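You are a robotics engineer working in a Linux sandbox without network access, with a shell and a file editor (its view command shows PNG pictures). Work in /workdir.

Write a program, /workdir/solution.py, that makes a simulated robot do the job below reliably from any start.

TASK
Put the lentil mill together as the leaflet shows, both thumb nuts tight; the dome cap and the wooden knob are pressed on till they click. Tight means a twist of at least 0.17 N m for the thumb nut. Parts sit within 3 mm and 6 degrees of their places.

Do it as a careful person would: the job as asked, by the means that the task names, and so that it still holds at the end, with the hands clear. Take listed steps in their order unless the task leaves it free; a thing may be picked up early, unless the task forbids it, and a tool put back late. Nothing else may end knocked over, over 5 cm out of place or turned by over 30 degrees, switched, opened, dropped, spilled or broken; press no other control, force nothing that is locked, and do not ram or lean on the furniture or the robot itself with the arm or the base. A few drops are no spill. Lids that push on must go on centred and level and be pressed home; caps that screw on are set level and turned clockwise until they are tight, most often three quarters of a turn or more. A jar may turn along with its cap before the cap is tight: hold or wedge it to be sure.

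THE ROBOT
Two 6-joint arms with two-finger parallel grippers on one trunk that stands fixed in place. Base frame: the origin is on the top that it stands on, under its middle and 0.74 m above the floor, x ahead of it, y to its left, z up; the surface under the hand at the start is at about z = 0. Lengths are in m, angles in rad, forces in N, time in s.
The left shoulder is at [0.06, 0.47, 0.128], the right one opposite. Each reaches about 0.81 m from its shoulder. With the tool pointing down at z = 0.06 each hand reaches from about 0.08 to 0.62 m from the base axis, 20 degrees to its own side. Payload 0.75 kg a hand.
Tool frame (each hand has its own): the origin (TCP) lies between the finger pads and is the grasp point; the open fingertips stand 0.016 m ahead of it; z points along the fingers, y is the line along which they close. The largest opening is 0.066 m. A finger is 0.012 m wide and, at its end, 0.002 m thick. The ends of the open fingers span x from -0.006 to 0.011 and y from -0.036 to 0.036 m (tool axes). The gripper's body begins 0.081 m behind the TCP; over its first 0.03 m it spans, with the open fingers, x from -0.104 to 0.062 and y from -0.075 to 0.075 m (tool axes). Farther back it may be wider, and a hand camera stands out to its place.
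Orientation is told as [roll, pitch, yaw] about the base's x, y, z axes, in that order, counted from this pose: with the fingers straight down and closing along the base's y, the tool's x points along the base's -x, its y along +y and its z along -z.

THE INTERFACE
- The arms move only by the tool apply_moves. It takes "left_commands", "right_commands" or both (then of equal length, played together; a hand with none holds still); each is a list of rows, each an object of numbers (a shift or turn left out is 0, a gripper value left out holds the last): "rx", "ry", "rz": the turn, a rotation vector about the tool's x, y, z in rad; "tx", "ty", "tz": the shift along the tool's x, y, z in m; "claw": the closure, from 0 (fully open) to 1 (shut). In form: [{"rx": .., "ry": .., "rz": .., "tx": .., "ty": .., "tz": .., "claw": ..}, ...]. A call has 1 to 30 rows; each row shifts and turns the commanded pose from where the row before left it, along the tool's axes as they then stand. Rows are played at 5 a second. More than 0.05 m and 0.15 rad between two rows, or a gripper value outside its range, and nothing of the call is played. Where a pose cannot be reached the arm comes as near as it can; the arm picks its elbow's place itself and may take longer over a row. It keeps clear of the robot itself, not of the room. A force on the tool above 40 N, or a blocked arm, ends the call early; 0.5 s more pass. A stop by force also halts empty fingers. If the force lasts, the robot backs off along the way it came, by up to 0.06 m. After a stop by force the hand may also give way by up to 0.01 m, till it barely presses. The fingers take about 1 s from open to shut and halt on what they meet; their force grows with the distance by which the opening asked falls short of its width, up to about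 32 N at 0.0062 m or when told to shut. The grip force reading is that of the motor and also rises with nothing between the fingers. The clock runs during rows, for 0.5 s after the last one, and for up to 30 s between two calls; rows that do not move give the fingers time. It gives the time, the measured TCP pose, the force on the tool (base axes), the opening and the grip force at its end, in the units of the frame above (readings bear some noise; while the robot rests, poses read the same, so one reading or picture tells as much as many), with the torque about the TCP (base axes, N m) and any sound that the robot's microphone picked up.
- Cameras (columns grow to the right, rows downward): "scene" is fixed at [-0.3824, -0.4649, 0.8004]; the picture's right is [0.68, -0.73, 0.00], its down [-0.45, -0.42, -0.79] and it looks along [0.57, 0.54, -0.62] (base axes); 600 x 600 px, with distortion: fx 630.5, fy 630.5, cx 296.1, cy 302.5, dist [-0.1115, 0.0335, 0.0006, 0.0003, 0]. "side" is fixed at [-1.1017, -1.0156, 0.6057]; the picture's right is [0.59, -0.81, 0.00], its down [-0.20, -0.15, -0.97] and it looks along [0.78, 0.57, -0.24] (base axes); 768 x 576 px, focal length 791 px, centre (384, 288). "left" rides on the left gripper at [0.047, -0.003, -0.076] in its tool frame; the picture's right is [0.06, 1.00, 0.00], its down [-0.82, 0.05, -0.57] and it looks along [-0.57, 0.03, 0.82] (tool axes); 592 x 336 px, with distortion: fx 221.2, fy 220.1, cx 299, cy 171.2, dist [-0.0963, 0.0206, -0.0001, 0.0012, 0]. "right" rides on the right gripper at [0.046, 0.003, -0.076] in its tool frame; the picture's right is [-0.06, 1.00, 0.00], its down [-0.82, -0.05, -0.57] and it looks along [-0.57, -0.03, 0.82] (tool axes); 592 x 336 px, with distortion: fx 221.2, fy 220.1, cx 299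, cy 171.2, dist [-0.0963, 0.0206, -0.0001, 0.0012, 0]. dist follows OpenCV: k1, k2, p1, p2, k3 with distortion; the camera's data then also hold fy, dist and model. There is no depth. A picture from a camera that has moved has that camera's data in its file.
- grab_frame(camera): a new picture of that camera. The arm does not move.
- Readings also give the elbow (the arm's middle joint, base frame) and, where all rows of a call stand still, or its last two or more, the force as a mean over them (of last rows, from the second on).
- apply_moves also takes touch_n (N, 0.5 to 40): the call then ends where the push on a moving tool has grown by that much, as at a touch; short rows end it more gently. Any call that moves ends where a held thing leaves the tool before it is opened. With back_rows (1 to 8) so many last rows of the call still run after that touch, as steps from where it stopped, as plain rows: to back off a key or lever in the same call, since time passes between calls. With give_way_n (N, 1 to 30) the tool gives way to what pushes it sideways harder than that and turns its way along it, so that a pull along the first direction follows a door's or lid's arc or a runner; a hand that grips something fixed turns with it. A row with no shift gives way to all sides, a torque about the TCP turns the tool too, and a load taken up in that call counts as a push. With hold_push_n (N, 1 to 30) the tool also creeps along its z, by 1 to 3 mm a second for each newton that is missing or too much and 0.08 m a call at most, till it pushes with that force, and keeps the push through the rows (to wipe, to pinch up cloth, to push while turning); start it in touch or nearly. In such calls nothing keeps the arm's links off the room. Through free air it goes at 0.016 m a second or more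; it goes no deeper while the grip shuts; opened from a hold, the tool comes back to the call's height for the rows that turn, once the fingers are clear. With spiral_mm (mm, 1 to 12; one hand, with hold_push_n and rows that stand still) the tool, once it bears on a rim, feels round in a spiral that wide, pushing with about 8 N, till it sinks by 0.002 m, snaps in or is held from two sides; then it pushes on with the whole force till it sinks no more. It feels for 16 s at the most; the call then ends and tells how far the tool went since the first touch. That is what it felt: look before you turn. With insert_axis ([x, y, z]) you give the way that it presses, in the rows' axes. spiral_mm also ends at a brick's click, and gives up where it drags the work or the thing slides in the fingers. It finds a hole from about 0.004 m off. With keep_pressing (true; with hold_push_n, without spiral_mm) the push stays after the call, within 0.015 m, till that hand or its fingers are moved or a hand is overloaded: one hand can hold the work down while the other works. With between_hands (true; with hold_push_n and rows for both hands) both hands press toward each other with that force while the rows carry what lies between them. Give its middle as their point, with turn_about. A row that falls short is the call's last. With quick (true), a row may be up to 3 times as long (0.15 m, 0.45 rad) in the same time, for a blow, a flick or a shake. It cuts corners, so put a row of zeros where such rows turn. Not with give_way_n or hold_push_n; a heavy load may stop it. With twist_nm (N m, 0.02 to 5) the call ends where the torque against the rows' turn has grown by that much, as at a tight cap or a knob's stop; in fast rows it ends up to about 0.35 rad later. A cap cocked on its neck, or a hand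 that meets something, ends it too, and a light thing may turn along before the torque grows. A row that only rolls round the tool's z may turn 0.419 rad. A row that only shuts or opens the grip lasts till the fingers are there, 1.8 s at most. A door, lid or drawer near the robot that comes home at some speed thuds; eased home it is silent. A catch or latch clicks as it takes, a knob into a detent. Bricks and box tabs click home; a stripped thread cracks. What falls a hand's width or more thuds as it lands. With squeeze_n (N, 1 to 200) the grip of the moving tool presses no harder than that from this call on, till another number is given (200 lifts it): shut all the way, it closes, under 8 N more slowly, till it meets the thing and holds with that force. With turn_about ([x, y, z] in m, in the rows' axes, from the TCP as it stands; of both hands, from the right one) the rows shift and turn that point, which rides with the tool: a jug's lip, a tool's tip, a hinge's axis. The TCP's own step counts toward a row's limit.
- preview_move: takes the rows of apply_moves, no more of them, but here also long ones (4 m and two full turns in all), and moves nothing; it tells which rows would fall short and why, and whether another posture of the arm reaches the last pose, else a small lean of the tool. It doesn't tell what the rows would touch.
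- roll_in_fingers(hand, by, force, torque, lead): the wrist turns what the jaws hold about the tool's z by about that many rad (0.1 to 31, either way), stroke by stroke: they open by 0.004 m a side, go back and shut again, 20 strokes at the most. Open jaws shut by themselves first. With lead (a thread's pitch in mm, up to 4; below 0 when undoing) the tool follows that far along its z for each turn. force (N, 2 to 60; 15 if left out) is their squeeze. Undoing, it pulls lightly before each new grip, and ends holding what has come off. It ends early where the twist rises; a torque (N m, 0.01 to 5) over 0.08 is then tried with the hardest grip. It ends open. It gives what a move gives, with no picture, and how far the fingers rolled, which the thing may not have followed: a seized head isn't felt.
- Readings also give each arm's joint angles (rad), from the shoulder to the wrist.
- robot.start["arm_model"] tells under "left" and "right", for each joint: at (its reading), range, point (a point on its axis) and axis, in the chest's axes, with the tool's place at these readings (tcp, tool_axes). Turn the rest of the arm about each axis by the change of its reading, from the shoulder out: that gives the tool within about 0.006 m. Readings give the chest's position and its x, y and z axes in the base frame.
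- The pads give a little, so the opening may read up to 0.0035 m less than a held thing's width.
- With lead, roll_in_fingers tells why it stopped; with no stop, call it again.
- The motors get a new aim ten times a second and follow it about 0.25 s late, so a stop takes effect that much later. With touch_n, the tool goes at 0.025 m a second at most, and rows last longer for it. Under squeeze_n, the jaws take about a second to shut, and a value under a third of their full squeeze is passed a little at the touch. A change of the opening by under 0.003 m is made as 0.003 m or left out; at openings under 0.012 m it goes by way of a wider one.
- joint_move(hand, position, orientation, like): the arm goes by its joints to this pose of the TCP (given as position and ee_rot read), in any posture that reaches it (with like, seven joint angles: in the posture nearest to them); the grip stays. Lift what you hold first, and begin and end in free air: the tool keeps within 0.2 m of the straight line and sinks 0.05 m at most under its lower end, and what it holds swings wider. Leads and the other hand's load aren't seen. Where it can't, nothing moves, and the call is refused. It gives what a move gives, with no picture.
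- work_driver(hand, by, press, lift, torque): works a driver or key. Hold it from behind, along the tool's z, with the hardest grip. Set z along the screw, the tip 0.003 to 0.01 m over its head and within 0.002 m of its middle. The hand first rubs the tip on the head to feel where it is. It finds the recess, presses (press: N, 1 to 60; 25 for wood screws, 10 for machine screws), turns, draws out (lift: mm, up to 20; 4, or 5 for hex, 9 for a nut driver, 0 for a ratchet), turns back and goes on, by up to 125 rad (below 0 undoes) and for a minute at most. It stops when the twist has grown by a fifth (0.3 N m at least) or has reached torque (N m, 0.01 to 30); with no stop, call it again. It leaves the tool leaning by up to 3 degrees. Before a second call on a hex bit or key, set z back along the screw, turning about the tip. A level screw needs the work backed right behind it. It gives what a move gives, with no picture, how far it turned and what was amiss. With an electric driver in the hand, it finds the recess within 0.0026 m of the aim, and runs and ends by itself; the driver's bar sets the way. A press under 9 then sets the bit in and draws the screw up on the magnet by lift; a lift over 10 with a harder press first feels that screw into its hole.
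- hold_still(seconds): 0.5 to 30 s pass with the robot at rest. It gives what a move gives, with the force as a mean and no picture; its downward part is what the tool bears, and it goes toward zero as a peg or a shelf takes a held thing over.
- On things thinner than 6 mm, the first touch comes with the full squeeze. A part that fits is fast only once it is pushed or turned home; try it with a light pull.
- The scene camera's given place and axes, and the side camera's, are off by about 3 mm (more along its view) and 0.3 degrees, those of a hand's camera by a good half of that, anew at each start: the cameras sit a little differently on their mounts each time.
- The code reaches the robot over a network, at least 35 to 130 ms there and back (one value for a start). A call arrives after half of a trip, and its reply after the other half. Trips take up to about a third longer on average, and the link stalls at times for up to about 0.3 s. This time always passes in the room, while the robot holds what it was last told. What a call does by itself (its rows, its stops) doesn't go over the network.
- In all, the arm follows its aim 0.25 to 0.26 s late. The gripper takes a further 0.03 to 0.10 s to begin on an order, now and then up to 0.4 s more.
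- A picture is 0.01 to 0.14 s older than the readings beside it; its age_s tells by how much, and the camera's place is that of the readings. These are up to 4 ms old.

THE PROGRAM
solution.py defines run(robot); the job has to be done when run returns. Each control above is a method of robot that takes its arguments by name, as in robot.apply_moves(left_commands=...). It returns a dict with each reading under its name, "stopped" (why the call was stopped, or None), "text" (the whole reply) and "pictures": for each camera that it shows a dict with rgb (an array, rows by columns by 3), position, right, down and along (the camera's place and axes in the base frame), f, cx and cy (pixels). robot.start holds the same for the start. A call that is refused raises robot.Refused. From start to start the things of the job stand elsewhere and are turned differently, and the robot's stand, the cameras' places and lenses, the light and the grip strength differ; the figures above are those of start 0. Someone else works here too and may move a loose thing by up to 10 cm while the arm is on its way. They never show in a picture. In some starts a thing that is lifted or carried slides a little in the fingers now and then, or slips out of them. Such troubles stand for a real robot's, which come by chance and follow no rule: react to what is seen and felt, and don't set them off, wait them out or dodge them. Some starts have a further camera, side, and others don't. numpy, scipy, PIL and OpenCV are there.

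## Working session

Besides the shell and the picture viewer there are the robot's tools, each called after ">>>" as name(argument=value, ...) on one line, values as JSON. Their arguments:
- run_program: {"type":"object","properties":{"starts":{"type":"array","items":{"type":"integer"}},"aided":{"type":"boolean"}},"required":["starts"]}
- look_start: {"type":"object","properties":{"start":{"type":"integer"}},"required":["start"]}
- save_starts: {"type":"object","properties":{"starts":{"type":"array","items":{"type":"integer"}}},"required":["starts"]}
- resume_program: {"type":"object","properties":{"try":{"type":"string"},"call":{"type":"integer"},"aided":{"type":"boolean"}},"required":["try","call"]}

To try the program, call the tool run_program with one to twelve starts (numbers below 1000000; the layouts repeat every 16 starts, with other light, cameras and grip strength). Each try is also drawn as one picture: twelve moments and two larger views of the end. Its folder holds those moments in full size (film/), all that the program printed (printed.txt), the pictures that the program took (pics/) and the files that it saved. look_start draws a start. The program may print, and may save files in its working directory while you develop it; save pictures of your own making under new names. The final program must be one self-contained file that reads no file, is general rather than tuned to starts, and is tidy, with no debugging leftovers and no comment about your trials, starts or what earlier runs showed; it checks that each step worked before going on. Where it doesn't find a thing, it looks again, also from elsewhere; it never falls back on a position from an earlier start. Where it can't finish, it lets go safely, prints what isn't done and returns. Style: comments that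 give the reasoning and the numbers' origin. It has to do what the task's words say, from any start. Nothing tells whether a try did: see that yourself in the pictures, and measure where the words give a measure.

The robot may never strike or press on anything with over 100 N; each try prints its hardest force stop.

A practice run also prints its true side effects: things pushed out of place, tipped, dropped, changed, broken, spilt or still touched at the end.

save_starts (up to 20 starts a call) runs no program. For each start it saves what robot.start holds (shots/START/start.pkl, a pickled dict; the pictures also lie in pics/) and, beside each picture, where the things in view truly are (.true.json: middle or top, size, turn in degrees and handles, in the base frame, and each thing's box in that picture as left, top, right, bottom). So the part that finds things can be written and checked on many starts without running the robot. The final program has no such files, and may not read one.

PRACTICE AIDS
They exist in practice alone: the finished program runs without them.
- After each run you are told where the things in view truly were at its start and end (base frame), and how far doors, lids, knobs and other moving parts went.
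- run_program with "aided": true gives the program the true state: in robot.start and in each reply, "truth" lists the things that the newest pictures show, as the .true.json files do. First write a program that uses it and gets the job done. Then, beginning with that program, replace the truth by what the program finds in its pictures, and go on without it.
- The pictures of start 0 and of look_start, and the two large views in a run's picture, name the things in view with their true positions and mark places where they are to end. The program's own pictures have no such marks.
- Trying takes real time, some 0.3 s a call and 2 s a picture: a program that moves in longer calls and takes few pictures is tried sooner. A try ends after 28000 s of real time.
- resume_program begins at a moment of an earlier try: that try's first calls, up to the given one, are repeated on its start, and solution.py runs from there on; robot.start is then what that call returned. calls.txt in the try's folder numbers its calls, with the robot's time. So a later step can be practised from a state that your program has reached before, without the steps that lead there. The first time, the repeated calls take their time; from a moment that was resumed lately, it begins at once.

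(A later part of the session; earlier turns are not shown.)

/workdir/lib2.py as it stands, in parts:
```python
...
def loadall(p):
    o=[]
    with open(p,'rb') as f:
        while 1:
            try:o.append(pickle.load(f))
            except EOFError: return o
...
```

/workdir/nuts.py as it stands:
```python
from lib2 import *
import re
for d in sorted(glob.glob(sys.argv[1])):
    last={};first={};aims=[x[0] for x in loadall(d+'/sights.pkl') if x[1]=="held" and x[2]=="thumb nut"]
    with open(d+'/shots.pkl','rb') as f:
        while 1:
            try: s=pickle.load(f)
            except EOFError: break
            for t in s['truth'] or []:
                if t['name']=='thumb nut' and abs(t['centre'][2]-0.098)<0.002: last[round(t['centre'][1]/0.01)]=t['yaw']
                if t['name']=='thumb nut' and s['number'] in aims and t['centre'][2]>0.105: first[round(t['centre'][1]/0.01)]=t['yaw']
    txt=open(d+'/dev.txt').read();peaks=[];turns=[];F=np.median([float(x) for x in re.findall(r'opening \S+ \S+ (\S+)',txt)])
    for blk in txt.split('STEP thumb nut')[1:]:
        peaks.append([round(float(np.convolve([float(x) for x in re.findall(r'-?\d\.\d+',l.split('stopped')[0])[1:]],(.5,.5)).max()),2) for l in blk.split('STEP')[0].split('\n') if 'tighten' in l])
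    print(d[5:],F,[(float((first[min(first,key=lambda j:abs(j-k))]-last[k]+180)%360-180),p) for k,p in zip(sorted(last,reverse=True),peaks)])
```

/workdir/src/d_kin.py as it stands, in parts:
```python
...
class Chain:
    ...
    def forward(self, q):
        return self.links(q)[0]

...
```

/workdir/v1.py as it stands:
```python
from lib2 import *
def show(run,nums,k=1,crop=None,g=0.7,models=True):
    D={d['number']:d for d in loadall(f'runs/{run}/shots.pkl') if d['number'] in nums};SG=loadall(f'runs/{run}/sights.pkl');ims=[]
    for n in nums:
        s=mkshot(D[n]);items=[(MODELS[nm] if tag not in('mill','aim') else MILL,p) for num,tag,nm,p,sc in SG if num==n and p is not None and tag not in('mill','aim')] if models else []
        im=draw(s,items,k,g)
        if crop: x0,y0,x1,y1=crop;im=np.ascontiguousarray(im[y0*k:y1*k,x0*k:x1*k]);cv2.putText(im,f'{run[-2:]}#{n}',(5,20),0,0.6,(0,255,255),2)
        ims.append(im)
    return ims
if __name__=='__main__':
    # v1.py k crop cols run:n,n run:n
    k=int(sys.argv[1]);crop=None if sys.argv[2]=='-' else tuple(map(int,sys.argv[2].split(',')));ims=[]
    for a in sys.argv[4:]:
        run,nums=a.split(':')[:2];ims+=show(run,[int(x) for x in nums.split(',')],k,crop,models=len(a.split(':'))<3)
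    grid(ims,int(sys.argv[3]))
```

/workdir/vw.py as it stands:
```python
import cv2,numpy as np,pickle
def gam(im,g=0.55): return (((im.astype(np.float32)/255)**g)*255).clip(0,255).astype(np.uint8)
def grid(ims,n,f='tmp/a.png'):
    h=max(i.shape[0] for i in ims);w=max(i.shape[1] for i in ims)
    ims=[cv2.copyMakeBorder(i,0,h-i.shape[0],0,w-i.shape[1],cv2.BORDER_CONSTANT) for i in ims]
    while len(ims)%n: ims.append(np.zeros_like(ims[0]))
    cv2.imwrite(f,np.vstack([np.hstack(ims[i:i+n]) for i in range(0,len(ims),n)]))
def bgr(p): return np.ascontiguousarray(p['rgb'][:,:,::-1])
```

```bash
cd /workdir && export PYTHONPATH=/workdir:$PYTHONPATH OPENBLAS_NUM_THREADS=1 && cat > mv.py <<'E'
from lib2 import *
run,t0,t1=sys.argv[1],float(sys.argv[2]),float(sys.argv[3])
for side,path,q,f,op,held,t in loadall(f'runs/{run}/moves.pkl'):
    if t0<=t<=t1: print(side[0],t,len(path),'aim0',(ch[side].forward(path[0])[:3,3]*1e3).round(1),'aim',(ch[side].forward(path[-1])[:3,3]*1e3).round(1),'at',(ch[side].forward(q)[:3,3]*1e3).round(1),f,round(op*1e3,1))
E
python3 mv.py 030_start91 1282 1302; grep -n "12[89][0-9]\.[0-9]" runs/030_start91/calls.txt | cut -c1-200 | tail -8; python3 v1.py 2 170,40,450,300 3 030_start91:116,117,118
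```

```text
l 1299.2 4 aim0 [344.6  46.3 161.2] aim [344.3  46.6 166.7] at [344.3  45.7 159.5] [  7.7 -13.5   1.7] 9.4
l 1300.3 1 aim0 [346.6  44.2 176.2] aim [346.6  44.2 176.2] at [344.4  44.5 164.1] [ 0.4 -1.  -4.7] 9.4
l 1301.4 3 aim0 [346.6  44.2 176.2] aim [346.6  44.2 176.2] at [344.6  44.2 165.7] [ 2.3 -4.7 -3.5] 9.4
716:716 1281.0 s apply_moves
717:717 1297.5 s apply_moves
718:718 1297.5 s grab_frame
719:719 1299.2 s apply_moves
720:720 1299.2 s grab_frame
```

View /workdir/tmp/a.png

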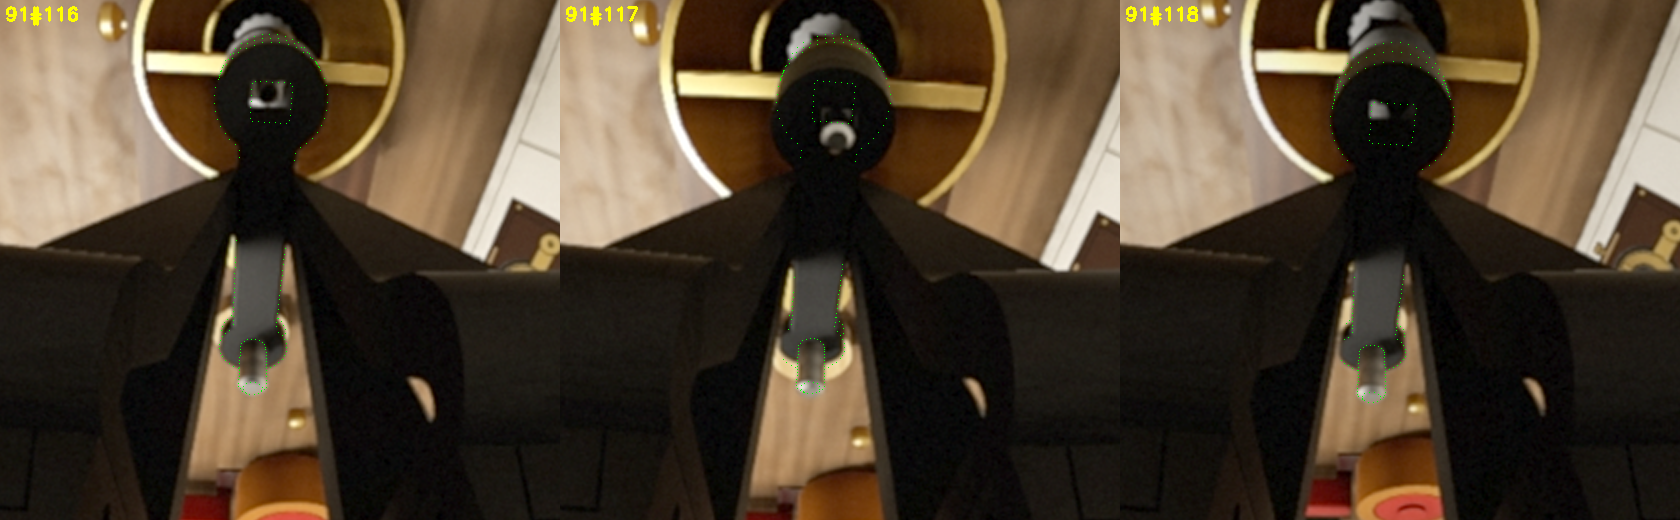

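```bash
cd /workdir && export PYTHONPATH=/workdir:$PYTHONPATH OPENBLAS_NUM_THREADS=1 && grep -B7 -A6 "!! stops" runs/030_start82/dev.txt | grep -v CHECK | cut -c1-170; echo; grep "search" runs/030_start87/dev.txt | cut -c10-90 | awk 'NR%3==0' | head -14; grep -m2 "^found" runs/030_start87/dev.txt | cut -c1-330; grep "search" runs/030_start81/dev.txt | cut -c10-90 | awk 'NR%4==0'; grep -h "^found" runs/030*/dev.txt | cut -d' ' -f2 | tr '\n' ' '
```

```text
   settle 0 [ 0.4 -1.8  2. ]
   settle 1 [-0.9  0.9 -0.4]
   settle 2 [-0.1 -0.4  1.5]
   regrip 0.15 [-0.6  1.5 -0.7] [3.4 4.2 0.3]
   tighten 0.1 0.00 0.32 0.14 0.27 -0.07 0.32 0.02 
   rolled -0.25 0.12 [-2.9 -1.9  4.7] 16.1 True
   settle 0 [ 7.9 14.8  6.3]
   !! stops so far: 1, the hardest at 40 N | stopped in row 6 (left hand): the force on the tool passed its limit at 40 N (the readings are from after the stop); the comm
TROUBLE stopped in row 6 (left hand): the force on the tool passed its limit at 40 N (the readings are from after the stop); the commanded pose is now the measured one ['
ROUND thumb nut perched 3 885.5
   #76 loose 0.74 143 [341.1  -1.2  91.7] -75 [ -0.9   0.3   2.3 -14.7  -3.6   0.3] T[345, 0, 98] 156 0
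   arrive [ 0.5 -0.3  3.7] [-4.9 -2.7  0.5]
   arrive [-0.4  0.5 -2. ] [1.3 0.7 0.5]
   arrive [0.1 0.1 1.8] [-2.4 -1.3  0.5]
   opening 22.6 23.7 25.0
   #77 held 0.73 89 [341.1  -1.2  91.5] -75 [-0.6 -0.3  0.1  0.1 -0.8  1.2] T[345, 0, 98] 156 0
   settle 0 [ 0.5 -1.6  0.9]
   settle 1 [0.8 0.4 2.9]
   settle 2 [-0.8 -0.9  0.9]
   regrip 0.1 [-0.6 -2.2  1. ] [-1.8 -2.   2.1]
   !! stops so far: 1, the hardest at 40 N | stopped in row 2 (left hand): the torque grew by the amount asked; the commanded pose is now the measured one
   rolled 0.749 -0.18 [-2.8  3.3 -2. ] 22.1 True
   settle 0 [0.2 0.9 0.5]
   regrip 0.15 [-0.   1.4 -1.4] [ 7.5  4.6 -3.8]
   tighten 0.125 0.00 0.20 0.17 0.05 0.11 -0.04 -0.01 stops so far: 1, the hardest at 40 N
   rolled 0.558 0.11 [-2.6 -4.1  3.8] 16.6 True
   settle 0 [ 0.1 -1.8  4.9]

 18 ['spacer collar', 'mill crank', 'wooden knob'] [('flour drawer', 65, 15, 100)
 21 [] [('flour drawer', 65, 15, 100), ('cone burr', 75, 20, 100), ('wooden knob'
 24 ['cone burr'] [('wooden knob', 68, 25, 100)]
 27 ['cone burr'] [('wooden knob', 68, 25, 100)]
 30 ['cone burr'] []
 33 ['cone burr'] []
 36 ['cone burr'] []
 39 ['cone burr'] []
 42 ['cone burr'] []
 45 ['cone burr'] []
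 1 [] [('cone burr', 77, 44, 100)]
 0 ['cone burr'] []
 3 [] [('cone burr', 76, 131, 100)]
found 3 spindle(391,-98)0.71/0.5 drawer(199,192)0.70/0.4 ring(207,33)0.70/0.4 hopper(344,330)0.70/0.4 crank(357,-224)0.70/0.4 cone(441,87)0.77/0.4 nut(398,224)0.75/0.7 nut(326,437)0.70/0.4 collar(266,-254)0.70/0.4 cap(296,-110)0.70/0.4 knob(54,-121)0.70/0.4
found 4 hopper(344,330)0.70/0.4 crank(357,-224)0.70/0.4 ring(200,-60)0.67/1.7 cone(199,81)0.75/2.1 nut(398,224)0.70/0.4 nut(326,437)0.70/0.4 collar(266,-254)0.70/0.4 knob(54,-121)0.70/0.4 cap(299,-114)0.66/0.9
 19 ['dome cap'] [('ring burr', 75, 21, 99), ('flour drawer', 72, 3, 100), ('hopp
 23 ['flour drawer'] [('hopper', 71, 23, 100), ('cone burr', 76, 11, 100)]
 27 ['flour drawer'] [('cone burr', 76, 11, 100)]
 31 ['flour drawer'] []
 35 ['flour drawer'] []
 39 ['flour drawer'] []
 43 [] [('flour drawer', 43, 95, 100)]
44 27 22 23 29 3 10 3 26 3 4 20 21 22 22 3 3 3 3 3 3 29 3 
```

```bash
cd /workdir && export PYTHONPATH=/workdir:$PYTHONPATH OPENBLAS_NUM_THREADS=1 && python3 nuts.py 'runs/030*' | cut -c1-200; for f in runs/028*/dev.txt runs/030*/dev.txt; do awk -v f=${f:5:11} '/regrip/{r=$0} /tighten/{t=$0;getline; if ($0 ~ /rolled/) {op=$(NF-1); if (op<21) print f,substr(r,10,32),substr(t,12,45),op}}' $f; done
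```

```text
030_start81 32.5 []
030_start82 25.0 [(25.0, [0.31]), (35.0, [0.23, 0.18, 0.3])]
030_start83 31.1 [(29.0, [0.24]), (25.0, [0.18])]
030_start84 32.95 [(33.0, [0.19, 0.2, 0.26]), (19.0, [0.23])]
030_start85 33.05 [(29.0, [0.34]), (27.0, [0.24, 0.18])]
030_start86 29.2 [(25.0, [0.31]), (27.0, [0.29])]
030_start87 33.0 [(31.0, [0.36]), (28.0, [0.31])]
030_start88 22.0 [(29.0, [0.23, 0.14, 0.17, 0.18, 0.21, 0.2]), (29.0, [0.24, 0.21, 0.21])]
030_start89 31.9 [(26.0, [0.21, 0.29]), (25.0, [0.19])]
030_start90 33.0 []
030_start91 29.1 [(24.0, [0.29]), (26.0, [0.28, 0.19, 0.15, 0.22, 0.25])]
030_start92 24.9 [(29.0, [0.26, 0.1, 0.15, 0.16, 0.17, 0.21]), (31.0, [0.17, 0.13, 0.24, 0.19, 0.12, 0.11, 0.19])]
028_start72  0.08 [-0.3  0.7  1.4] [-2.2 -5. 0.1 0.00 0.33 0.09 0.21 -0.16 0.09 -0.15  12.3
028_start74  0.13 [-0.5  0.9 -2.1] [7.5 6.9  0.095 0.00 0.10 0.30 0.24 0.05 0.15 -0.04  18.7
028_start74  0.07 [ 0.3 -0.3  0.2] [-1.3  4. 0.09 0.00 0.16 0.08 0.28 0.10 0.20 -0.14  19.9
028_start75  0.09 [-0.7  0.2 -0.1] [ 2.   3. 0.09 0.00 0.04 0.24 0.32 0.05 0.15 -0.10  19.8
028_start75  0.12 [-0.3  0.1 -0. ] [2.4 2.9  0.09 0.00 0.11 0.08 0.30 0.00 0.22 -0.12  19.0
028_start75  0.08 [ 0.5 -0.1  1.5] [-4.8 -4. 0.07 0.00 0.15 0.24 0.24 0.08 0.05 -0.07  18.5
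028_start75  0.13 [ 0.1  0.5 -4.4] [9.1 6.9  0.08 0.00 0.11 0.21 0.29 0.02 -0.08 stopped i 0.0
028_start76  0.14 [-0.6 -0.2  0.7] [-2.   1. 0.095 0.00 0.25 0.30 0.11 0.15 -0.12 0.35  17.5
028_start77  0.04 [-0.8  0.9 -0.6] [8.4 4.9  0.09 0.00 0.27 0.25 0.14 0.10 0.00 0.34  17.4
028_start77  0.09 [ 1.1 -0.5  1.2] [-3.2 -2. 0.09 0.00 0.11 0.36 0.07 0.24 -0.07 -0.24  16.2
030_start82  0.15 [-0.6  1.5 -0.7] [3.4 4.2  0.1 0.00 0.32 0.14 0.27 -0.07 0.32 0.02  16.1
030_start82  0.15 [-0.   1.4 -1.4] [ 7.5  4. 0.125 0.00 0.20 0.17 0.05 0.11 -0.04 -0.01 st 16.6
030_start84  0.08 [0.5 0.9 0.1] [-1.2 -1.1   0.08 0.00 0.21 0.09 0.29 -0.13 0.34 -0.02  15.6
030_start84  0.08 [0.2 0.7 1.3] [-3.8  3.3   0.08 0.00 0.23 0.16 0.12 0.19 -0.03 0.06  15.6
030_start88  0.14 [-0.2  0.4  0.7] [ -4.8 -1 0.115 0.00 -0.00 0.23 0.22 0.08 0.16 -0.10  19.8
030_start88  0.1 [ 1.3 -0.2 -1.9] [ 2.1 -1.  0.11 0.00 0.10 -0.06 0.26 0.02 0.15 -0.05  19.4
030_start88  0.12 [0.1 0.9 0.4] [ 2.3  2.6 - 0.115 0.00 0.07 0.07 0.26 0.08 0.17 -0.05  20.1
030_start88  0.08 [-0.4  0.2 -0.9] [1.8 9.1  0.11 0.00 0.11 0.01 0.27 0.09 0.15 -0.08  19.4
030_start88  0.09 [-1.6 -0.6  1.3] [-0.6 -2. 0.105 0.00 0.08 0.17 -0.07 0.10 0.32 0.10  13.3
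030_start88  0.13 [0.1 0.5 3.3] [-5.2 -7.7   0.09 0.00 0.28 0.14 0.25 -0.03 0.07 -0.06 sto 0.0
030_start89  0.13 [-1.5  0.9  1.9] [-1.3  1. 0.08 0.00 0.31 0.08 0.19 0.23 -0.06 0.09  17.5
030_start91  0.09 [ 0.3  2.2 -1.7] [12.   5. 0.085 0.00 0.17 0.32 0.24 0.11 0.15 -0.01  17.8
030_start91  0.11 [-0.4 -0.2 -0.2] [0.6 4.7  0.09 0.00 0.07 0.18 0.20 0.16 0.12 -0.09 stop 0.0
030_start91  0.13 [-0.6 -0.1  0. ] [ 4.   0. 0.09 0.00 0.07 0.21 0.08 0.15 0.15 -0.01  18.2
030_start91  0.09 [-0.4 -0.3  2.6] [-3.5  1. 0.09 0.00 0.07 0.20 0.24 0.09 0.05 -0.10  18.9
030_start92  0.08 [-0.2  0.1 -1.2] [6.5 3.9  0.095 0.00 0.11 0.21 0.31 0.12 0.15 -0.15  19.5
030_start92  0.11 [-0.   0.1  0.6] [ 0.8 -6. 0.1 0.00 0.04 0.15 -0.14 0.10 -0.08 0.16  12.3
030_start92  0.07 [-0.9 -0.  -1.2] [ 3.3  1. 0.09 0.00 0.23 0.07 0.15 -0.04 -0.18 0.17  12.2
030_start92  0.07 [ 0.3 -0.9 -0.9] [-1.  -2. 0.085 0.00 0.28 0.04 0.09 -0.01 0.14 -0.12 st 0.0
030_start92  0.07 [ 0.1 -0.5  0.7] [ 0.9 -1. 0.08 0.00 0.27 0.07 0.21 -0.04 -0.16 0.12  12.5
030_start92  0.1 [-0.7  1.5 -1.6] [10.3  1.1 0.09 0.00 0.06 0.20 -0.07 -0.16 0.20 -0.04  6.4
030_start92  0.36 [0.4 1.2 0.6] [-0.6  4.7 - 0.095 0.00 0.02 0.19 0.29 -0.02 0.19 -0.07  19.2
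030_start92  0.13 [ 0.5  0.5 -2.3] [6.7 2.2  0.1 0.00 0.17 0.21 -0.13 -0.09 stopped in row 0.0
030_start92  0.08 [-0.6  0.1 -0.7] [2.5 1.   0.095 0.00 0.07 0.17 -0.10 0.02 -0.04 -0.04  7.0
030_start92  0.13 [-1.   0.9  0.6] [-1.5  4. 0.115 0.00 0.00 0.14 -0.18 -0.12 0.35 -0.20  13.2
```

```bash
cd /workdir && cat nuts.py | head -20; for f in runs/030_start8[3-9]/dev.txt runs/030_start92/dev.txt; do awk -v f=${f:14:2} '/STEP thumb/{printf "\n%s:",f} /tighten/{t=$0;sub(/ *tighten [^ ]* 0.00/,"",t);sub(/sto.*/,"S",t);getline; printf " [%s|%s]",t,$(NF-1)}' $f; done | sed 's/0\.//g' | cut -c1-260
```

```text
from lib2 import *
import re
for d in sorted(glob.glob(sys.argv[1])):
    last={};first={};aims=[x[0] for x in loadall(d+'/sights.pkl') if x[1]=="held" and x[2]=="thumb nut"]
    with open(d+'/shots.pkl','rb') as f:
        while 1:
            try: s=pickle.load(f)
            except EOFError: break
            for t in s['truth'] or []:
                if t['name']=='thumb nut' and abs(t['centre'][2]-0.098)<0.002: last[round(t['centre'][1]/0.01)]=t['yaw']
                if t['name']=='thumb nut' and s['number'] in aims and t['centre'][2]>0.105: first[round(t['centre'][1]/0.01)]=t['yaw']
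    txt=open(d+'/dev.txt').read();peaks=[];turns=[];F=np.median([float(x) for x in re.findall(r'opening \S+ \S+ (\S+)',txt)])
    for blk in txt.split('STEP thumb nut')[1:]:
        peaks.append([round(float(np.convolve([float(x) for x in re.findall(r'-?\d\.\d+',l.split('stopped')[0])[1:]],(.5,.5)).max()),2) for l in blk.split('STEP')[0].split('\n') if 'tighten' in l])
    print(d[5:],F,[(float((first[min(first,key=lambda j:abs(j-k))]-last[k]+180)%360-180),p) for k,p in zip(sorted(last,reverse=True),peaks)])

83: [ 30 16 10 38 |loose]
83: [ 36 |loose]
84: [ 21 09 29 -13 34 -02 |15.6] [ 23 16 12 19 -03 06 |15.6] [ 24 27 12 18 00 -23 |loose]
84: [ 30 05 27 -07 45 |loose]
85: [ 13 29 39 |loose]
85: [ 28 20 01 33 -03 15 |21.2] [ 37 |loose]
86: [ 11 30 32 |loose]
86: [ 26 19 06 33 25 |loose]
87: [ 34 39 |loose]
87: [ 27 35 |loose]
88: [ -00 23 22 08 16 -10 |19.8] [ 10 -06 26 02 15 -05 |19.4] [ 07 07 26 08 17 -05 |21] [ 11 01 27 09 15 -08 |19.4] [ 08 17 -07 10 32 10 |13.3] [ 22 18 -03 13 -09 -11 |loose]
88: [ 15 12 26 23 06 19 |21.7] [ 28 14 25 -03 07 -06 S|0] [ 28 13 21 02 40 |loose]
89: [ 31 08 19 23 -06 09 |17.5] [ 30 29 |loose]
89: [ 31 07 24 -10 36 |loose]
92: [ 11 21 31 12 15 -15 |19.5] [ 04 15 -14 10 -08 16 |12.3] [ 23 07 15 -04 -18 17 |12.2] [ 28 04 09 -01 14 -12 S|0] [ 27 07 21 -04 -16 12 |12.5] [ 27 15 02 -03 -10 S|loose]
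92: [ 04 06 01 02 15 20 |22.8] [ 06 20 -07 -16 20 -04 |6.4] [ 02 19 29 -02 19 -07 |19.2] [ 17 21 -13 -09 S|0] [ 07 17 -10 02 -04 -04 |7.0] [ 00 14 -18 -12 35 -20 |13.2] [ 25 02 18 -11 38 |loose]
```

```bash
cd /workdir && ls src && wc -l src/*.py && cat src/j_job.py
```

```text
a_geom.py
b_models.py
c_vision.py
d_kin.py
e_rig.py
f_arm.py
g_plan.py
h_find.py
i_hand.py
j_job.py
k_steps.py
   265 src/a_geom.py
   230 src/b_models.py
   285 src/c_vision.py
    83 src/d_kin.py
    84 src/e_rig.py
   249 src/f_arm.py
   242 src/g_plan.py
   455 src/h_find.py
   282 src/i_hand.py
   434 src/j_job.py
   213 src/k_steps.py
  2822 total


# ----------------------------------------------------------------------------
# Fitting a part
# ----------------------------------------------------------------------------

# The point of a part that meets its counterpart first (mm above its origin).
MOUTHS = {SPINDLE: -12, HOPPER: 26.2}
NUT_PITCH, NUT_TURNS = 0.001, 6   # from the thread's start to the seat
HOME_GAP = 0.004   # a part that has come as near as this to its seat drops onto it when let go
JAMMED = 0.08   # rad; a part that sticks at such a slant has to come off again
TIGHT = 0.17   # N m
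WELL_TIGHT = 0.28   # the twist aimed at: the wrist's friction, which is taken off the reading, varies by 0.05 N m
WRIST_END = 2.95   # rad; its range ends at 3.14
CRANK_PLAY = 0.15   # rad; a crank that has swung by less is set right by the hand that presses its knob


def clicked(sounds):
    return any(word in sounds for word in ('snap', 'click'))


class Fitting(Handling):
    """Bringing each part to its seat."""

    crank_seen = True   # the crank has not been touched since its heading was last known

    def mill_in(self, shot):
        """The mill's pose as this shot has it: what is seen beside it is then free of the arm's errors."""
        mill = Sight(shot, MILL, inverse(shot.pose) @ self.rig.mill, belief(shot, 0.0005, 0.002),
                     others=self.screens(shot, MILL))
        log_sight('aim', None, mill, shot, gap(mill.place, self.rig.mill) * 1e3)  # DEV
        return mill.place if mill.score > 0.35 else self.rig.mill

    def take_aim(self, arm):
        """Looks at the held part and the mill together; gives the part's place."""
        shot, seat = arm.look(), arm.held.seat
        self.sight_held(shot, arm)
        base = self.mill_in(shot)
        if arm.held.kind is not KNOB:
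            return base @ seat
        sight = self.sight_crank(shot, base, turns=self.swing() + np.arange(-0.5, 0.5, 0.05))
        self.part(CRANK).place = sight.place if sight else self.part(CRANK).place
        if not sight or abs(self.swing()) > 2 * CRANK_PLAY:
            self.crank_seen = False
            raise Trouble('the crank is not where the knob belongs')
        pin = apply(sight.place, PIN_TOP)
        return frame(pin - WAYS_IN[KNOB][0] * MM * UP, (base @ seat)[:3, :3])

    def height(self, arm, place):
        """How far the held part is above its place."""
        return (arm.pose @ arm.grip)[2, 3] - place[2, 3]

    def wiggle(self, arm, place, below, twist):
        """Feels for the way in till the held part has sunk to below; a keyed part is also tried turned by twist."""
        for attempt, turned in enumerate((0, twist, -twist)):
            level = self.height(arm, place)
            if level < below:
                return True
            if attempt:
                over = lifted(place, level + 0.002) @ frame(yaw=turned) @ inverse(arm.grip)
                arm.glide(lifted(arm.pose, 0.002), speed=0.02)
                arm.glide(over, speed=0.02)
                arm.dip(self.height(arm, place) - level + 0.002)
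            if self.height(arm, place) > below:
                arm.feel(6, 4 + attempt)
                self.sight_held(arm.look(), arm)   # what felt like sinking may have been a slide in the fingers
            log('   wiggle', attempt, gap(arm.pose @ arm.grip, place) * 1e3, arm.force)  # DEV
        return self.height(arm, place) < below

    def lower(self, arm):
        """Brings the held part over its seat and into its first close fit; gives its place."""
        kind = arm.held.kind
        over, gates = WAYS_IN[kind]
        self.travel(arm, lifted(self.rig.mill @ arm.held.seat, over * MM + 0.012) @ inverse(arm.grip))
        place = self.take_aim(arm)
        # The last look and the fine setting are made in free air, just over the first thing it could touch.
        free = {CONE: 86, HOPPER: 39.8, COLLAR: 30, CRANK: 19.7, RING: 10}.get(kind, gates[0]) * MM + 0.003
        arm.glide(lifted(place, free) @ inverse(arm.grip), rest=2)
        place = self.take_aim(arm)
        mouth = apply(arm.grip, (0, 0, MOUTHS.get(kind, 0) * MM))
        arm.poise(lifted(place, gates[0] * MM) @ inverse(arm.grip), mouth, free - gates[0] * MM, 0.7 * MM)
        log('   over', gap(arm.pose @ arm.grip, place) * 1e3)  # DEV
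        arm.dip(self.height(arm, place) - gates[0] * MM + 0.005)
        log('   dipped', gap(arm.pose @ arm.grip, place) * 1e3, arm.force, sound(arm))  # DEV
        return place

    def release(self, arm, place, state='fitted'):
        part = arm.held
        self.let_go(arm, state, 0.018 if part.kind is CRANK else 0.008)   # a touch would set the crank turning
        part.place = place

    def sink(self, arm, place, level):
        arm.glide(lifted(place, level) @ inverse(arm.grip), speed=0.025,
                  start=lifted(place, self.height(arm, place)) @ inverse(arm.grip))
        log('   sunk', level * 1e3, gap(arm.pose @ arm.grip, place) * 1e3, arm.force, sound(arm))  # DEV

    def slide_down(self, arm, place):
        """Takes a part that only rests on its seat through its close fits."""
        kind = arm.held.kind
        twist = {CONE: 0.08, HOPPER: 0.02, CRANK: 0.06, RING: 0.05}.get(kind, 0.0)
        for number, gate in enumerate(np.array(WAYS_IN[kind][1]) * MM):
            if number and self.height(arm, place) > gate - 0.002:
                self.sink(arm, place, gate - 0.005)
            if not self.wiggle(arm, place, gate - 0.002, twist):
                if number:
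                    # It is threaded on and can't fall off; let go, it levels itself and may slide on.
                    self.release(arm, lifted(place, gate), 'perched')
                raise Trouble('the %s does not go on' % kind.name)
        level = self.height(arm, place)
        if level > 0.001:
            self.sink(arm, place, -0.003)
        elif level < -0.002:
            arm.dip(level + 0.001)   # pushed past its seat, it has tilted in the fingers and would spring back
        self.sight_held(arm.look(), arm)
        off = gap(arm.pose @ arm.grip, place)
        if off[2] > HOME_GAP:
            if np.hypot(*off[3:5]) < JAMMED and off[2] < WAYS_IN[kind][1][0] * MM - 0.005:
                self.release(arm, lifted(place, off[2]), 'perched')
            raise Trouble('the %s does not go all the way down' % kind.name)
        self.release(arm, place)

    # ---- the drawer

    def slide_in(self, arm):
        """The drawer's back end is set on the plinth's ledge and slid in as far as the fingers can follow."""
        part = arm.held
        self.travel(arm, self.drawer_pose(arm, self.rig.mill @ part.seat, (-0.095, 0, 0.02)))
        place = self.take_aim(arm)
        arm.glide(self.drawer_pose(arm, place, (-0.0915, 0, 0.007)), speed=0.03, rest=2)
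        place = self.take_aim(arm)
        arm.poise(self.drawer_pose(arm, place, (-0.0915, 0, 0.001)), apply(arm.grip, (0.087, 0, 0)), 0.006, 1.0 * MM)
        arm.dip(arm.pose[2, 3] - self.drawer_pose(arm, place, (-0.0915, 0, 0.0005))[2, 3])
        log('   on ledge', gap(arm.pose @ arm.grip, place) * 1e3, arm.force)  # DEV
        reached = self.feed(arm, place, -0.041, (0.0006, 0.0))
        if reached < -0.055:
            arm.glide(self.drawer_pose(arm, place, (-0.1, 0, 0.002)), speed=0.03)
            raise Trouble('the drawer does not go in')
        self.let_go(arm, 'perched', play=0.01)
        part.place = place @ frame((reached, 0, 0))

    def sight_drawer(self, part):
        """Looks at the drawer in its opening, from over its knob; gives how far it is from home (below 0)."""
        arm, place = self.left, self.rig.mill @ part.seat
        out = min(0.0, (inverse(place) @ part.place)[0, 3])
        self.travel(arm, place @ frame((out - 0.019, 0, 0.063), HAND_DOWN), DRAWER_KNOB.jaws)
        shot = arm.look()
        place, edge = self.mill_in(shot) @ part.seat, frame((-0.0095, 0, 0))
        # From 41 mm out it tips over the plinth's edge, till its back end has used up the opening's 2.3 mm of play.
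        guesses = [place @ edge @ frame(R=turn((0, -tilt, 0))) @ inverse(edge) @ frame((x, 0, 0))
                   for x in np.arange(-0.076, 0.001, 0.002) for tilt in (0, 0.0023 / (0.0965 + x) * (x < -0.037))]
        info, others = belief(shot, (0.001, 0.001, 0.0004), (0.004, 0.004, 0.01)), self.screens(shot, part)
        sight = max((Sight(shot, DRAWER_FRONT, inverse(shot.pose) @ guess, info, others=others, reaches=(3, 2))
                     for guess in guesses), key=Sight.evidence)
        log_sight('loose', part, sight, shot)  # DEV
        if sight.score < 0.35:
            part.lose()
            raise Trouble('the drawer is not in its opening')
        part.place = sight.place
        return (inverse(place) @ sight.place)[0, 3]

    def push_drawer(self, part):
        """One look at the drawer in its opening; unless it is home, it is taken by its knob and slid on."""
        arm, place = self.left, self.rig.mill @ part.seat
        self.make_way(arm)
        out = self.sight_drawer(part)
        log('   home', out * 1e3)  # DEV
        if out > -0.002:   # the sight is good to 0.7 mm
            part.state, part.place = 'fitted', place
            return
        # The hand leans back as far as the arm allows: upright, the fingers would meet the mill's front.
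        for lean in (-0.3, -0.2, -0.1):
            grip = grip_pose(DRAWER_KNOB, 0.0, lean)
            if arm.rough(part.place @ grip, 0.02) is not None:
                break
        arm.glide(lifted(part.place @ grip, 0.03), rest=0)
        self.close_on(arm, part, part.place, DRAWER_KNOB, grip)
        try:
            self.feed(arm, place, 0.0, (0.0, 0.001))
        finally:
            arm.relax()
            arm.fingers(0.027)
            arm.held, part.state, part.place = None, 'perched', arm.pose @ arm.grip
            arm.glide(nudge(arm.pose, np.r_[-0.008 * place[:3, 0] + 0.04 * UP, 0, 0, 0]))

    def drawer_pose(self, arm, place, offset):
        """The tool's pose for the drawer at offset from its place.

        The opening is only 2 mm higher than the drawer. So it goes in with its back end 3 mm low, which
        then surely lies on the ledge (it turns in the fingers as need be), and is levelled once inside.
        """
        pivot = frame(DRAWER.hold.point)
        pitch = np.interp(offset[0], (-0.08, -0.055), (0.052, 0.012))
        return place @ frame(offset) @ pivot @ frame(R=turn((0, pitch, 0))) @ inverse(arm.grip @ pivot)

    def feed(self, arm, place, end, lead):
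        """Slides the held drawer on toward end, step by step, steering it along; gives how far it came.

        Its front is kept 1.2 mm high: else its back end would rise against the spindle's bearing, or its
        front plate meet the plinth. lead (y, z) makes up for the arm's straying as it sets off.
        """
        track = np.array([0, 0, 0.0012])
        steer, sideways = track + (0, *lead), [0.0018, -0.0018, 0.0032, -0.0032, 0.0]

        def where():
            return apply(inverse(place) @ arm.pose @ arm.grip, DRAWER.hold.point) - DRAWER.hold.point

        def slide(x):
            arm.glide(self.drawer_pose(arm, place, steer + (x, 0, 0)), speed=0.025,
                      start=self.drawer_pose(arm, place, steer + (where()[0], 0, 0)))

        while True:
            before = where()[0]
            last = end - before < 0.016
            slide(end + (0.007 if end == 0 else 0.003) if last else before + 0.013)
            at = where()
            log('   fed', at * 1e3, steer * 1e3, arm.force)  # DEV
            stuck, inside = last or at[0] - before < 0.005, at[0] > -0.085
            if stuck and (at[0] > end - 0.004 or not sideways):
                return at[0]
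            if inside:
                track[1:] = 0, max(track[2], 0.0012) + 0.0007 * stuck
            else:
                # It has met a side of the opening. Raised now, its back end would meet the top as well.
                track[1:] = sideways[0], min(track[2], at[2]) - 0.0003
            if stuck:
                slide(at[0] - 0.006)
                sideways.pop(0)
            steer[1:] += np.array([0.6 if inside else 0.9, 0.6]) * (track - at)[1:]
            steer = steer.clip(track - 0.003, track + 0.003)

    # ---- the thumb nuts

    def regrip(self, arm, place, level):
        """Lets go of the nut, turns the hand back above it, and grips it again on the stud's axis.

        Gives the twist that the empty wrist's own friction reads as.
        """
        arm.relax()   # else a finger would stay on the nut, and draw it off if its thread has not yet taken
        arm.fingers(NUT_ON_STUD.width + 0.008)
        arm.dip(-0.011, 0.03)
        arm.anchor()
        arm.roll(-WRIST_END * arm.chain.senses[5])
        friction = -arm.twist
        tool = lifted(frame(place[:3, 3]) @ grip_pose(NUT_ON_STUD, yaw_of(arm.pose @ frame(R=HAND_DOWN)), 0.0), level)
        arm.poise(tool, (0, 0, 0.012), 0.011, 1.2 * MM)
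        arm.dip(arm.pose[2, 3] - tool[2, 3], 0.03)
        log('   regrip', friction, arm.miss(tool, (0, 0, 0.012)) * 1e3, gap(tool, arm.pose)[3:] * 1e3)  # DEV
        arm.fingers(0.0)
        if not NUT_ON_STUD.fits(arm.opening):
            raise Trouble('the nut is not in the fingers')
        arm.grip = inverse(arm.pose) @ lifted(place, level)
        return friction

    def run_down(self, arm, free):
        """One stroke of the wrist: quick for the free rad that are sure to be left, then slow. Tells if it was stopped."""
        clockwise = arm.chain.senses[5]
        for end, step in ((min(WRIST_END, arm.q[5] * clockwise + free), 0.4), (WRIST_END, 0.12)):
            if end > arm.q[5] * clockwise + 0.05:
                arm.roll(end * clockwise, step, twist_nm=0.08)
                if arm.reply['stopped']:
                    return True
        return False

    def tighten(self, arm, friction):
        """Turns on in short, brisk steps, in which the pads slip least; gives the most twist that the nut took."""
        twists = [0.0]
        # A step adds 0.13 N m at most. Readings scatter by 0.04 N m, so two in a row count.
        while len(twists) < 7 and np.mean(twists[-2:]) < WELL_TIGHT and twists[-1] < WELL_TIGHT + 0.08:
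            arm.roll(arm.aim_q[5] + 0.2 * arm.chain.senses[5], twist_nm=1.0)
            twists.append(arm.twist - friction)
            if arm.reply['stopped']:
                break
        log('   tighten', friction, ' '.join('%.2f' % t for t in twists), brief(arm))  # DEV
        return max(np.convolve(twists, (0.5, 0.5)).max(), max(twists) - 0.08)

    def screw_on(self, arm, place):
        """Turns the nut down in strokes of the wrist, and tightens it."""
        if not self.wiggle(arm, place, 0.009, 0.0):
            raise Trouble('the nut does not go onto its stud')
        part, frictions, twists, seated = arm.held, [], [], False
        left = NUT_TURNS
        if part.on_stud:
            left = np.clip((part.place[2, 3] - place[2, 3] - 0.0015) / NUT_PITCH, 0, NUT_TURNS)
        part.on_stud = True
        try:
            for stroke in range(18):
                if stroke or left < NUT_TURNS or abs(arm.grip[0, 3]) > 0.002:
                    frictions.append(self.regrip(arm, place, max(0.0, left) * NUT_PITCH))
                start = arm.q[5]
                if seated:
                    twists.append(self.tighten(arm, np.median(frictions)))
                    # A weak grip slips short of WELL_TIGHT: then three strokes that each pass TIGHT will do.
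                    if twists[-1] >= WELL_TIGHT or np.sum(np.array(twists) > TIGHT + 0.02) == 3:
                        break
                    seated = twists[-1] > 0.12
                else:
                    seated = self.run_down(arm, (left - 0.3) * 2 * np.pi)
                left -= abs(arm.q[5] - start) / (2 * np.pi)
                log('   rolled', left, arm.twist, arm.force, arm.opening * 1e3, seated)  # DEV
            else:
                raise Trouble('the nut does not get tight')
        finally:
            self.release(arm, place, 'perched')
        part.state = 'fitted'

    # ---- the crank, which turns freely with the spindle

    def swing(self):
        """How far the crank is turned from its place."""
        crank = self.part(CRANK)
        return yaw_of(inverse(self.rig.mill @ crank.seat) @ crank.place)

    def sight_crank(self, shot, mill, model=CAPPED_CRANK, turns=np.arange(-np.pi, np.pi, 0.05), bends=(0.0,)):
        """Fits the crank at one of turns, bent down by one of bends; None if it isn't made out."""
        crank = self.part(CRANK)
        guesses = [mill @ crank.seat @ frame(yaw=t) @ CRANK_SAG @ frame(R=turn((0, bend, 0)))
                   for t in turns for bend in bends]
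        # The spindle has a millimetre of play.
        sight = seek(shot, model, guesses, belief(shot, (0.001, 0.001, 0.0007), (0.01, 0.01, 0.1)), 3,
                     self.screens(shot, crank, self.part(CAP), *self.those('perched')), 10, rank=Sight.evidence)
        log_sight('crank', crank, sight, shot, sight and gap(sight.place, mill @ crank.seat @ CRANK_SAG) * 1e3)  # DEV
        return sight if sight and sight.score > 0.45 and sight.count > 100 else None

    def survey_crank(self):
        """Looks down on the crank, from one side after another, and sees whether the knob is still on it."""
        crank, knob = self.part(CRANK), self.part(KNOB)
        for yaw in (0.0, -1.5, -0.7, 0.7):
            shot = self.view(self.left, (self.rig.mill @ crank.seat)[:3, 3], yaw, 0.0, 0.16)
            bare = shot and self.sight_crank(shot, self.rig.mill)
            knobbed = shot and knob.state == 'perched' and self.sight_crank(shot, self.rig.mill, KNOBBED_CRANK)
            if bare or knobbed:
                sight = max(filter(None, (bare, knobbed)), key=Sight.evidence)
                crank.place, self.crank_seen = sight.place, True
                if sight is knobbed:
                    knob.place = upright(crank.place @ frame(np.array([CRANK_LENGTH, 0, 13]) * MM))
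                elif knob.state == 'perched':
                    knob.lose()
                return
        raise Trouble('the crank is not made out')

    def turn_crank(self):
        """Takes the crank by its bar and turns it back toward its place, by 1 rad at most."""
        arm, crank, swing = self.left, self.part(CRANK), self.swing()
        stops = [self.rig.mill @ crank.seat @ frame(yaw=swing - t) for t in np.linspace(0, np.clip(swing, -1, 1), 6)]
        planner = Planner(self, crank)
        plan = planner.carry(arm, stops[0], grips_for(CRANK, CRANK.holds[:1]), stops[-1:], planner.on_mill)
        if plan is NO_PLAN:
            raise Trouble('no grip suits the crank where it is')
        self.travel(arm, lifted(stops[0] @ plan.grip, headroom(CRANK, stops[0], plan.grip)), plan.hold.jaws)
        self.crank_seen = False
        try:
            arm.arrive(stops[0] @ plan.grip, 0.005 * UP)
            arm.fingers(0.0, squeeze=10)
            for start, stop in zip(stops, stops[1:]):
                arm.glide(stop @ plan.grip, speed=0.02, start=start @ plan.grip, rest=0)
            arm.relax()
        finally:
            arm.fingers(plan.hold.jaws)
            self.rise_clear(arm)

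    # ---- the cap and the knob

    def press_on(self, arm, place):
        """The cap slides on freely, and clicks under a push of some 10 N."""
        for push in (8, 14, 20, 26):
            arm.feel(push, 4)
            log('   pressed', push, gap(arm.pose @ arm.grip, place) * 1e3, arm.force, arm.heard)  # DEV
            if clicked(arm.heard):
                return self.release(arm, place)
        raise Trouble('the cap does not click')

    def set_knob(self, arm, place):
        """Only slides the knob onto its pin: pushed from above, the crank would prise the cap off."""
        self.sink(arm, place, 0.0015)
        # Were it on top of the pin, it would have bent the crank down.
        sight = self.sight_crank(arm.look(), self.rig.mill, turns=self.swing() + np.linspace(-0.3, 0.3, 13),
                                 bends=np.linspace(0, 0.2, 5))
        self.crank_seen = False
        log('   knob on', self.height(arm, place) * 1e3, sight and (apply(sight.place, PIN_TOP)[2] - (arm.pose @ arm.grip)[2, 3]) * 1e3)  # DEV
        if not sight or (arm.pose @ arm.grip)[2, 3] > apply(sight.place, PIN_TOP)[2] - 0.006:
            raise Trouble('the knob does not go onto its pin')
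        self.release(arm, place, 'perched')

    def pinch_knob(self, knob):
        """The right hand, held level, presses the knob home: one finger on it, one under the crank."""
        arm = self.right
        self.make_way(arm)
        stack = KNOB_HEIGHT + 0.0115   # from the crank's underside to the knob's top
        middle = (KNOB_HEIGHT - stack / 2) * UP
        ahead = unit((knob.place[:3, 3] - arm.chain.shoulder) * (1, 1, 0))
        R = np.array([np.cross(UP, ahead), UP, ahead]).T

        def tool(back, up=0.0):
            return frame(knob.place[:3, 3] + middle - R @ (0.002, -up, 0.007 + back), R)

        def aim_from(back):
            """Sights the knob, and gives the shift that would turn the crank to its place."""
            arm.glide(tool(back), speed=0.08, rest=2)
            shot = arm.look()
            self.sight_mill(shot)
            sight = seek(shot, KNOB.model, [knob.place], belief(shot, (0.004, 0.001, 0.003), 0.02), 10,
                         self.screens(shot, knob))
            log_sight('loose', knob, sight, shot, sight and gap(sight.place, knob.place) * 1e3)  # DEV
            if not sight or sight.score < 0.4:
                raise Trouble('the knob is not where it was')
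            knob.place = upright(sight.place)
            return self.rig.mill[:3, 0] * (knob.seat - inverse(self.rig.mill) @ knob.place)[0, 3]

        high = arm.need(tool(0.06, 0.11))
        ready, home, self.crank_seen = self.cruising(arm, high), False, False
        self.travel(arm, ready, 0.056)
        arm.anchor(high)
        try:
            aim_from(0.055)
            for _ in range(4):
                swing = aim_from(0.025)
                if home and np.linalg.norm(swing) < 0.003:
                    knob.state = 'fitted'
                    return
                arm.arrive(tool(0.0), -0.006 * ahead)
                arm.fingers(0.0)
                log('   pinched', arm.opening * 1e3, swing * 1e3, arm.heard)  # DEV
                # Short of its click the knob stands 1.5 mm higher; the pads give by 1 mm.
                home = clicked(self.left.heard + arm.heard) and abs(arm.opening - stack + 0.001) < 0.002
                if np.linalg.norm(swing) > 0.002:
                    arm.glide(nudge(arm.pose, np.r_[swing, 0, 0, 0]), speed=0.01)
                    knob.place = nudge(knob.place, np.r_[swing, 0, 0, 0])
                arm.relax()
                arm.fingers(0.056)
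            raise Trouble('the knob does not click')
        finally:
            arm.glide(tool(0.055), width=0.056)
            arm.glide(tool(0.06, 0.11), speed=0.08)
            arm.anchor(ready)
```

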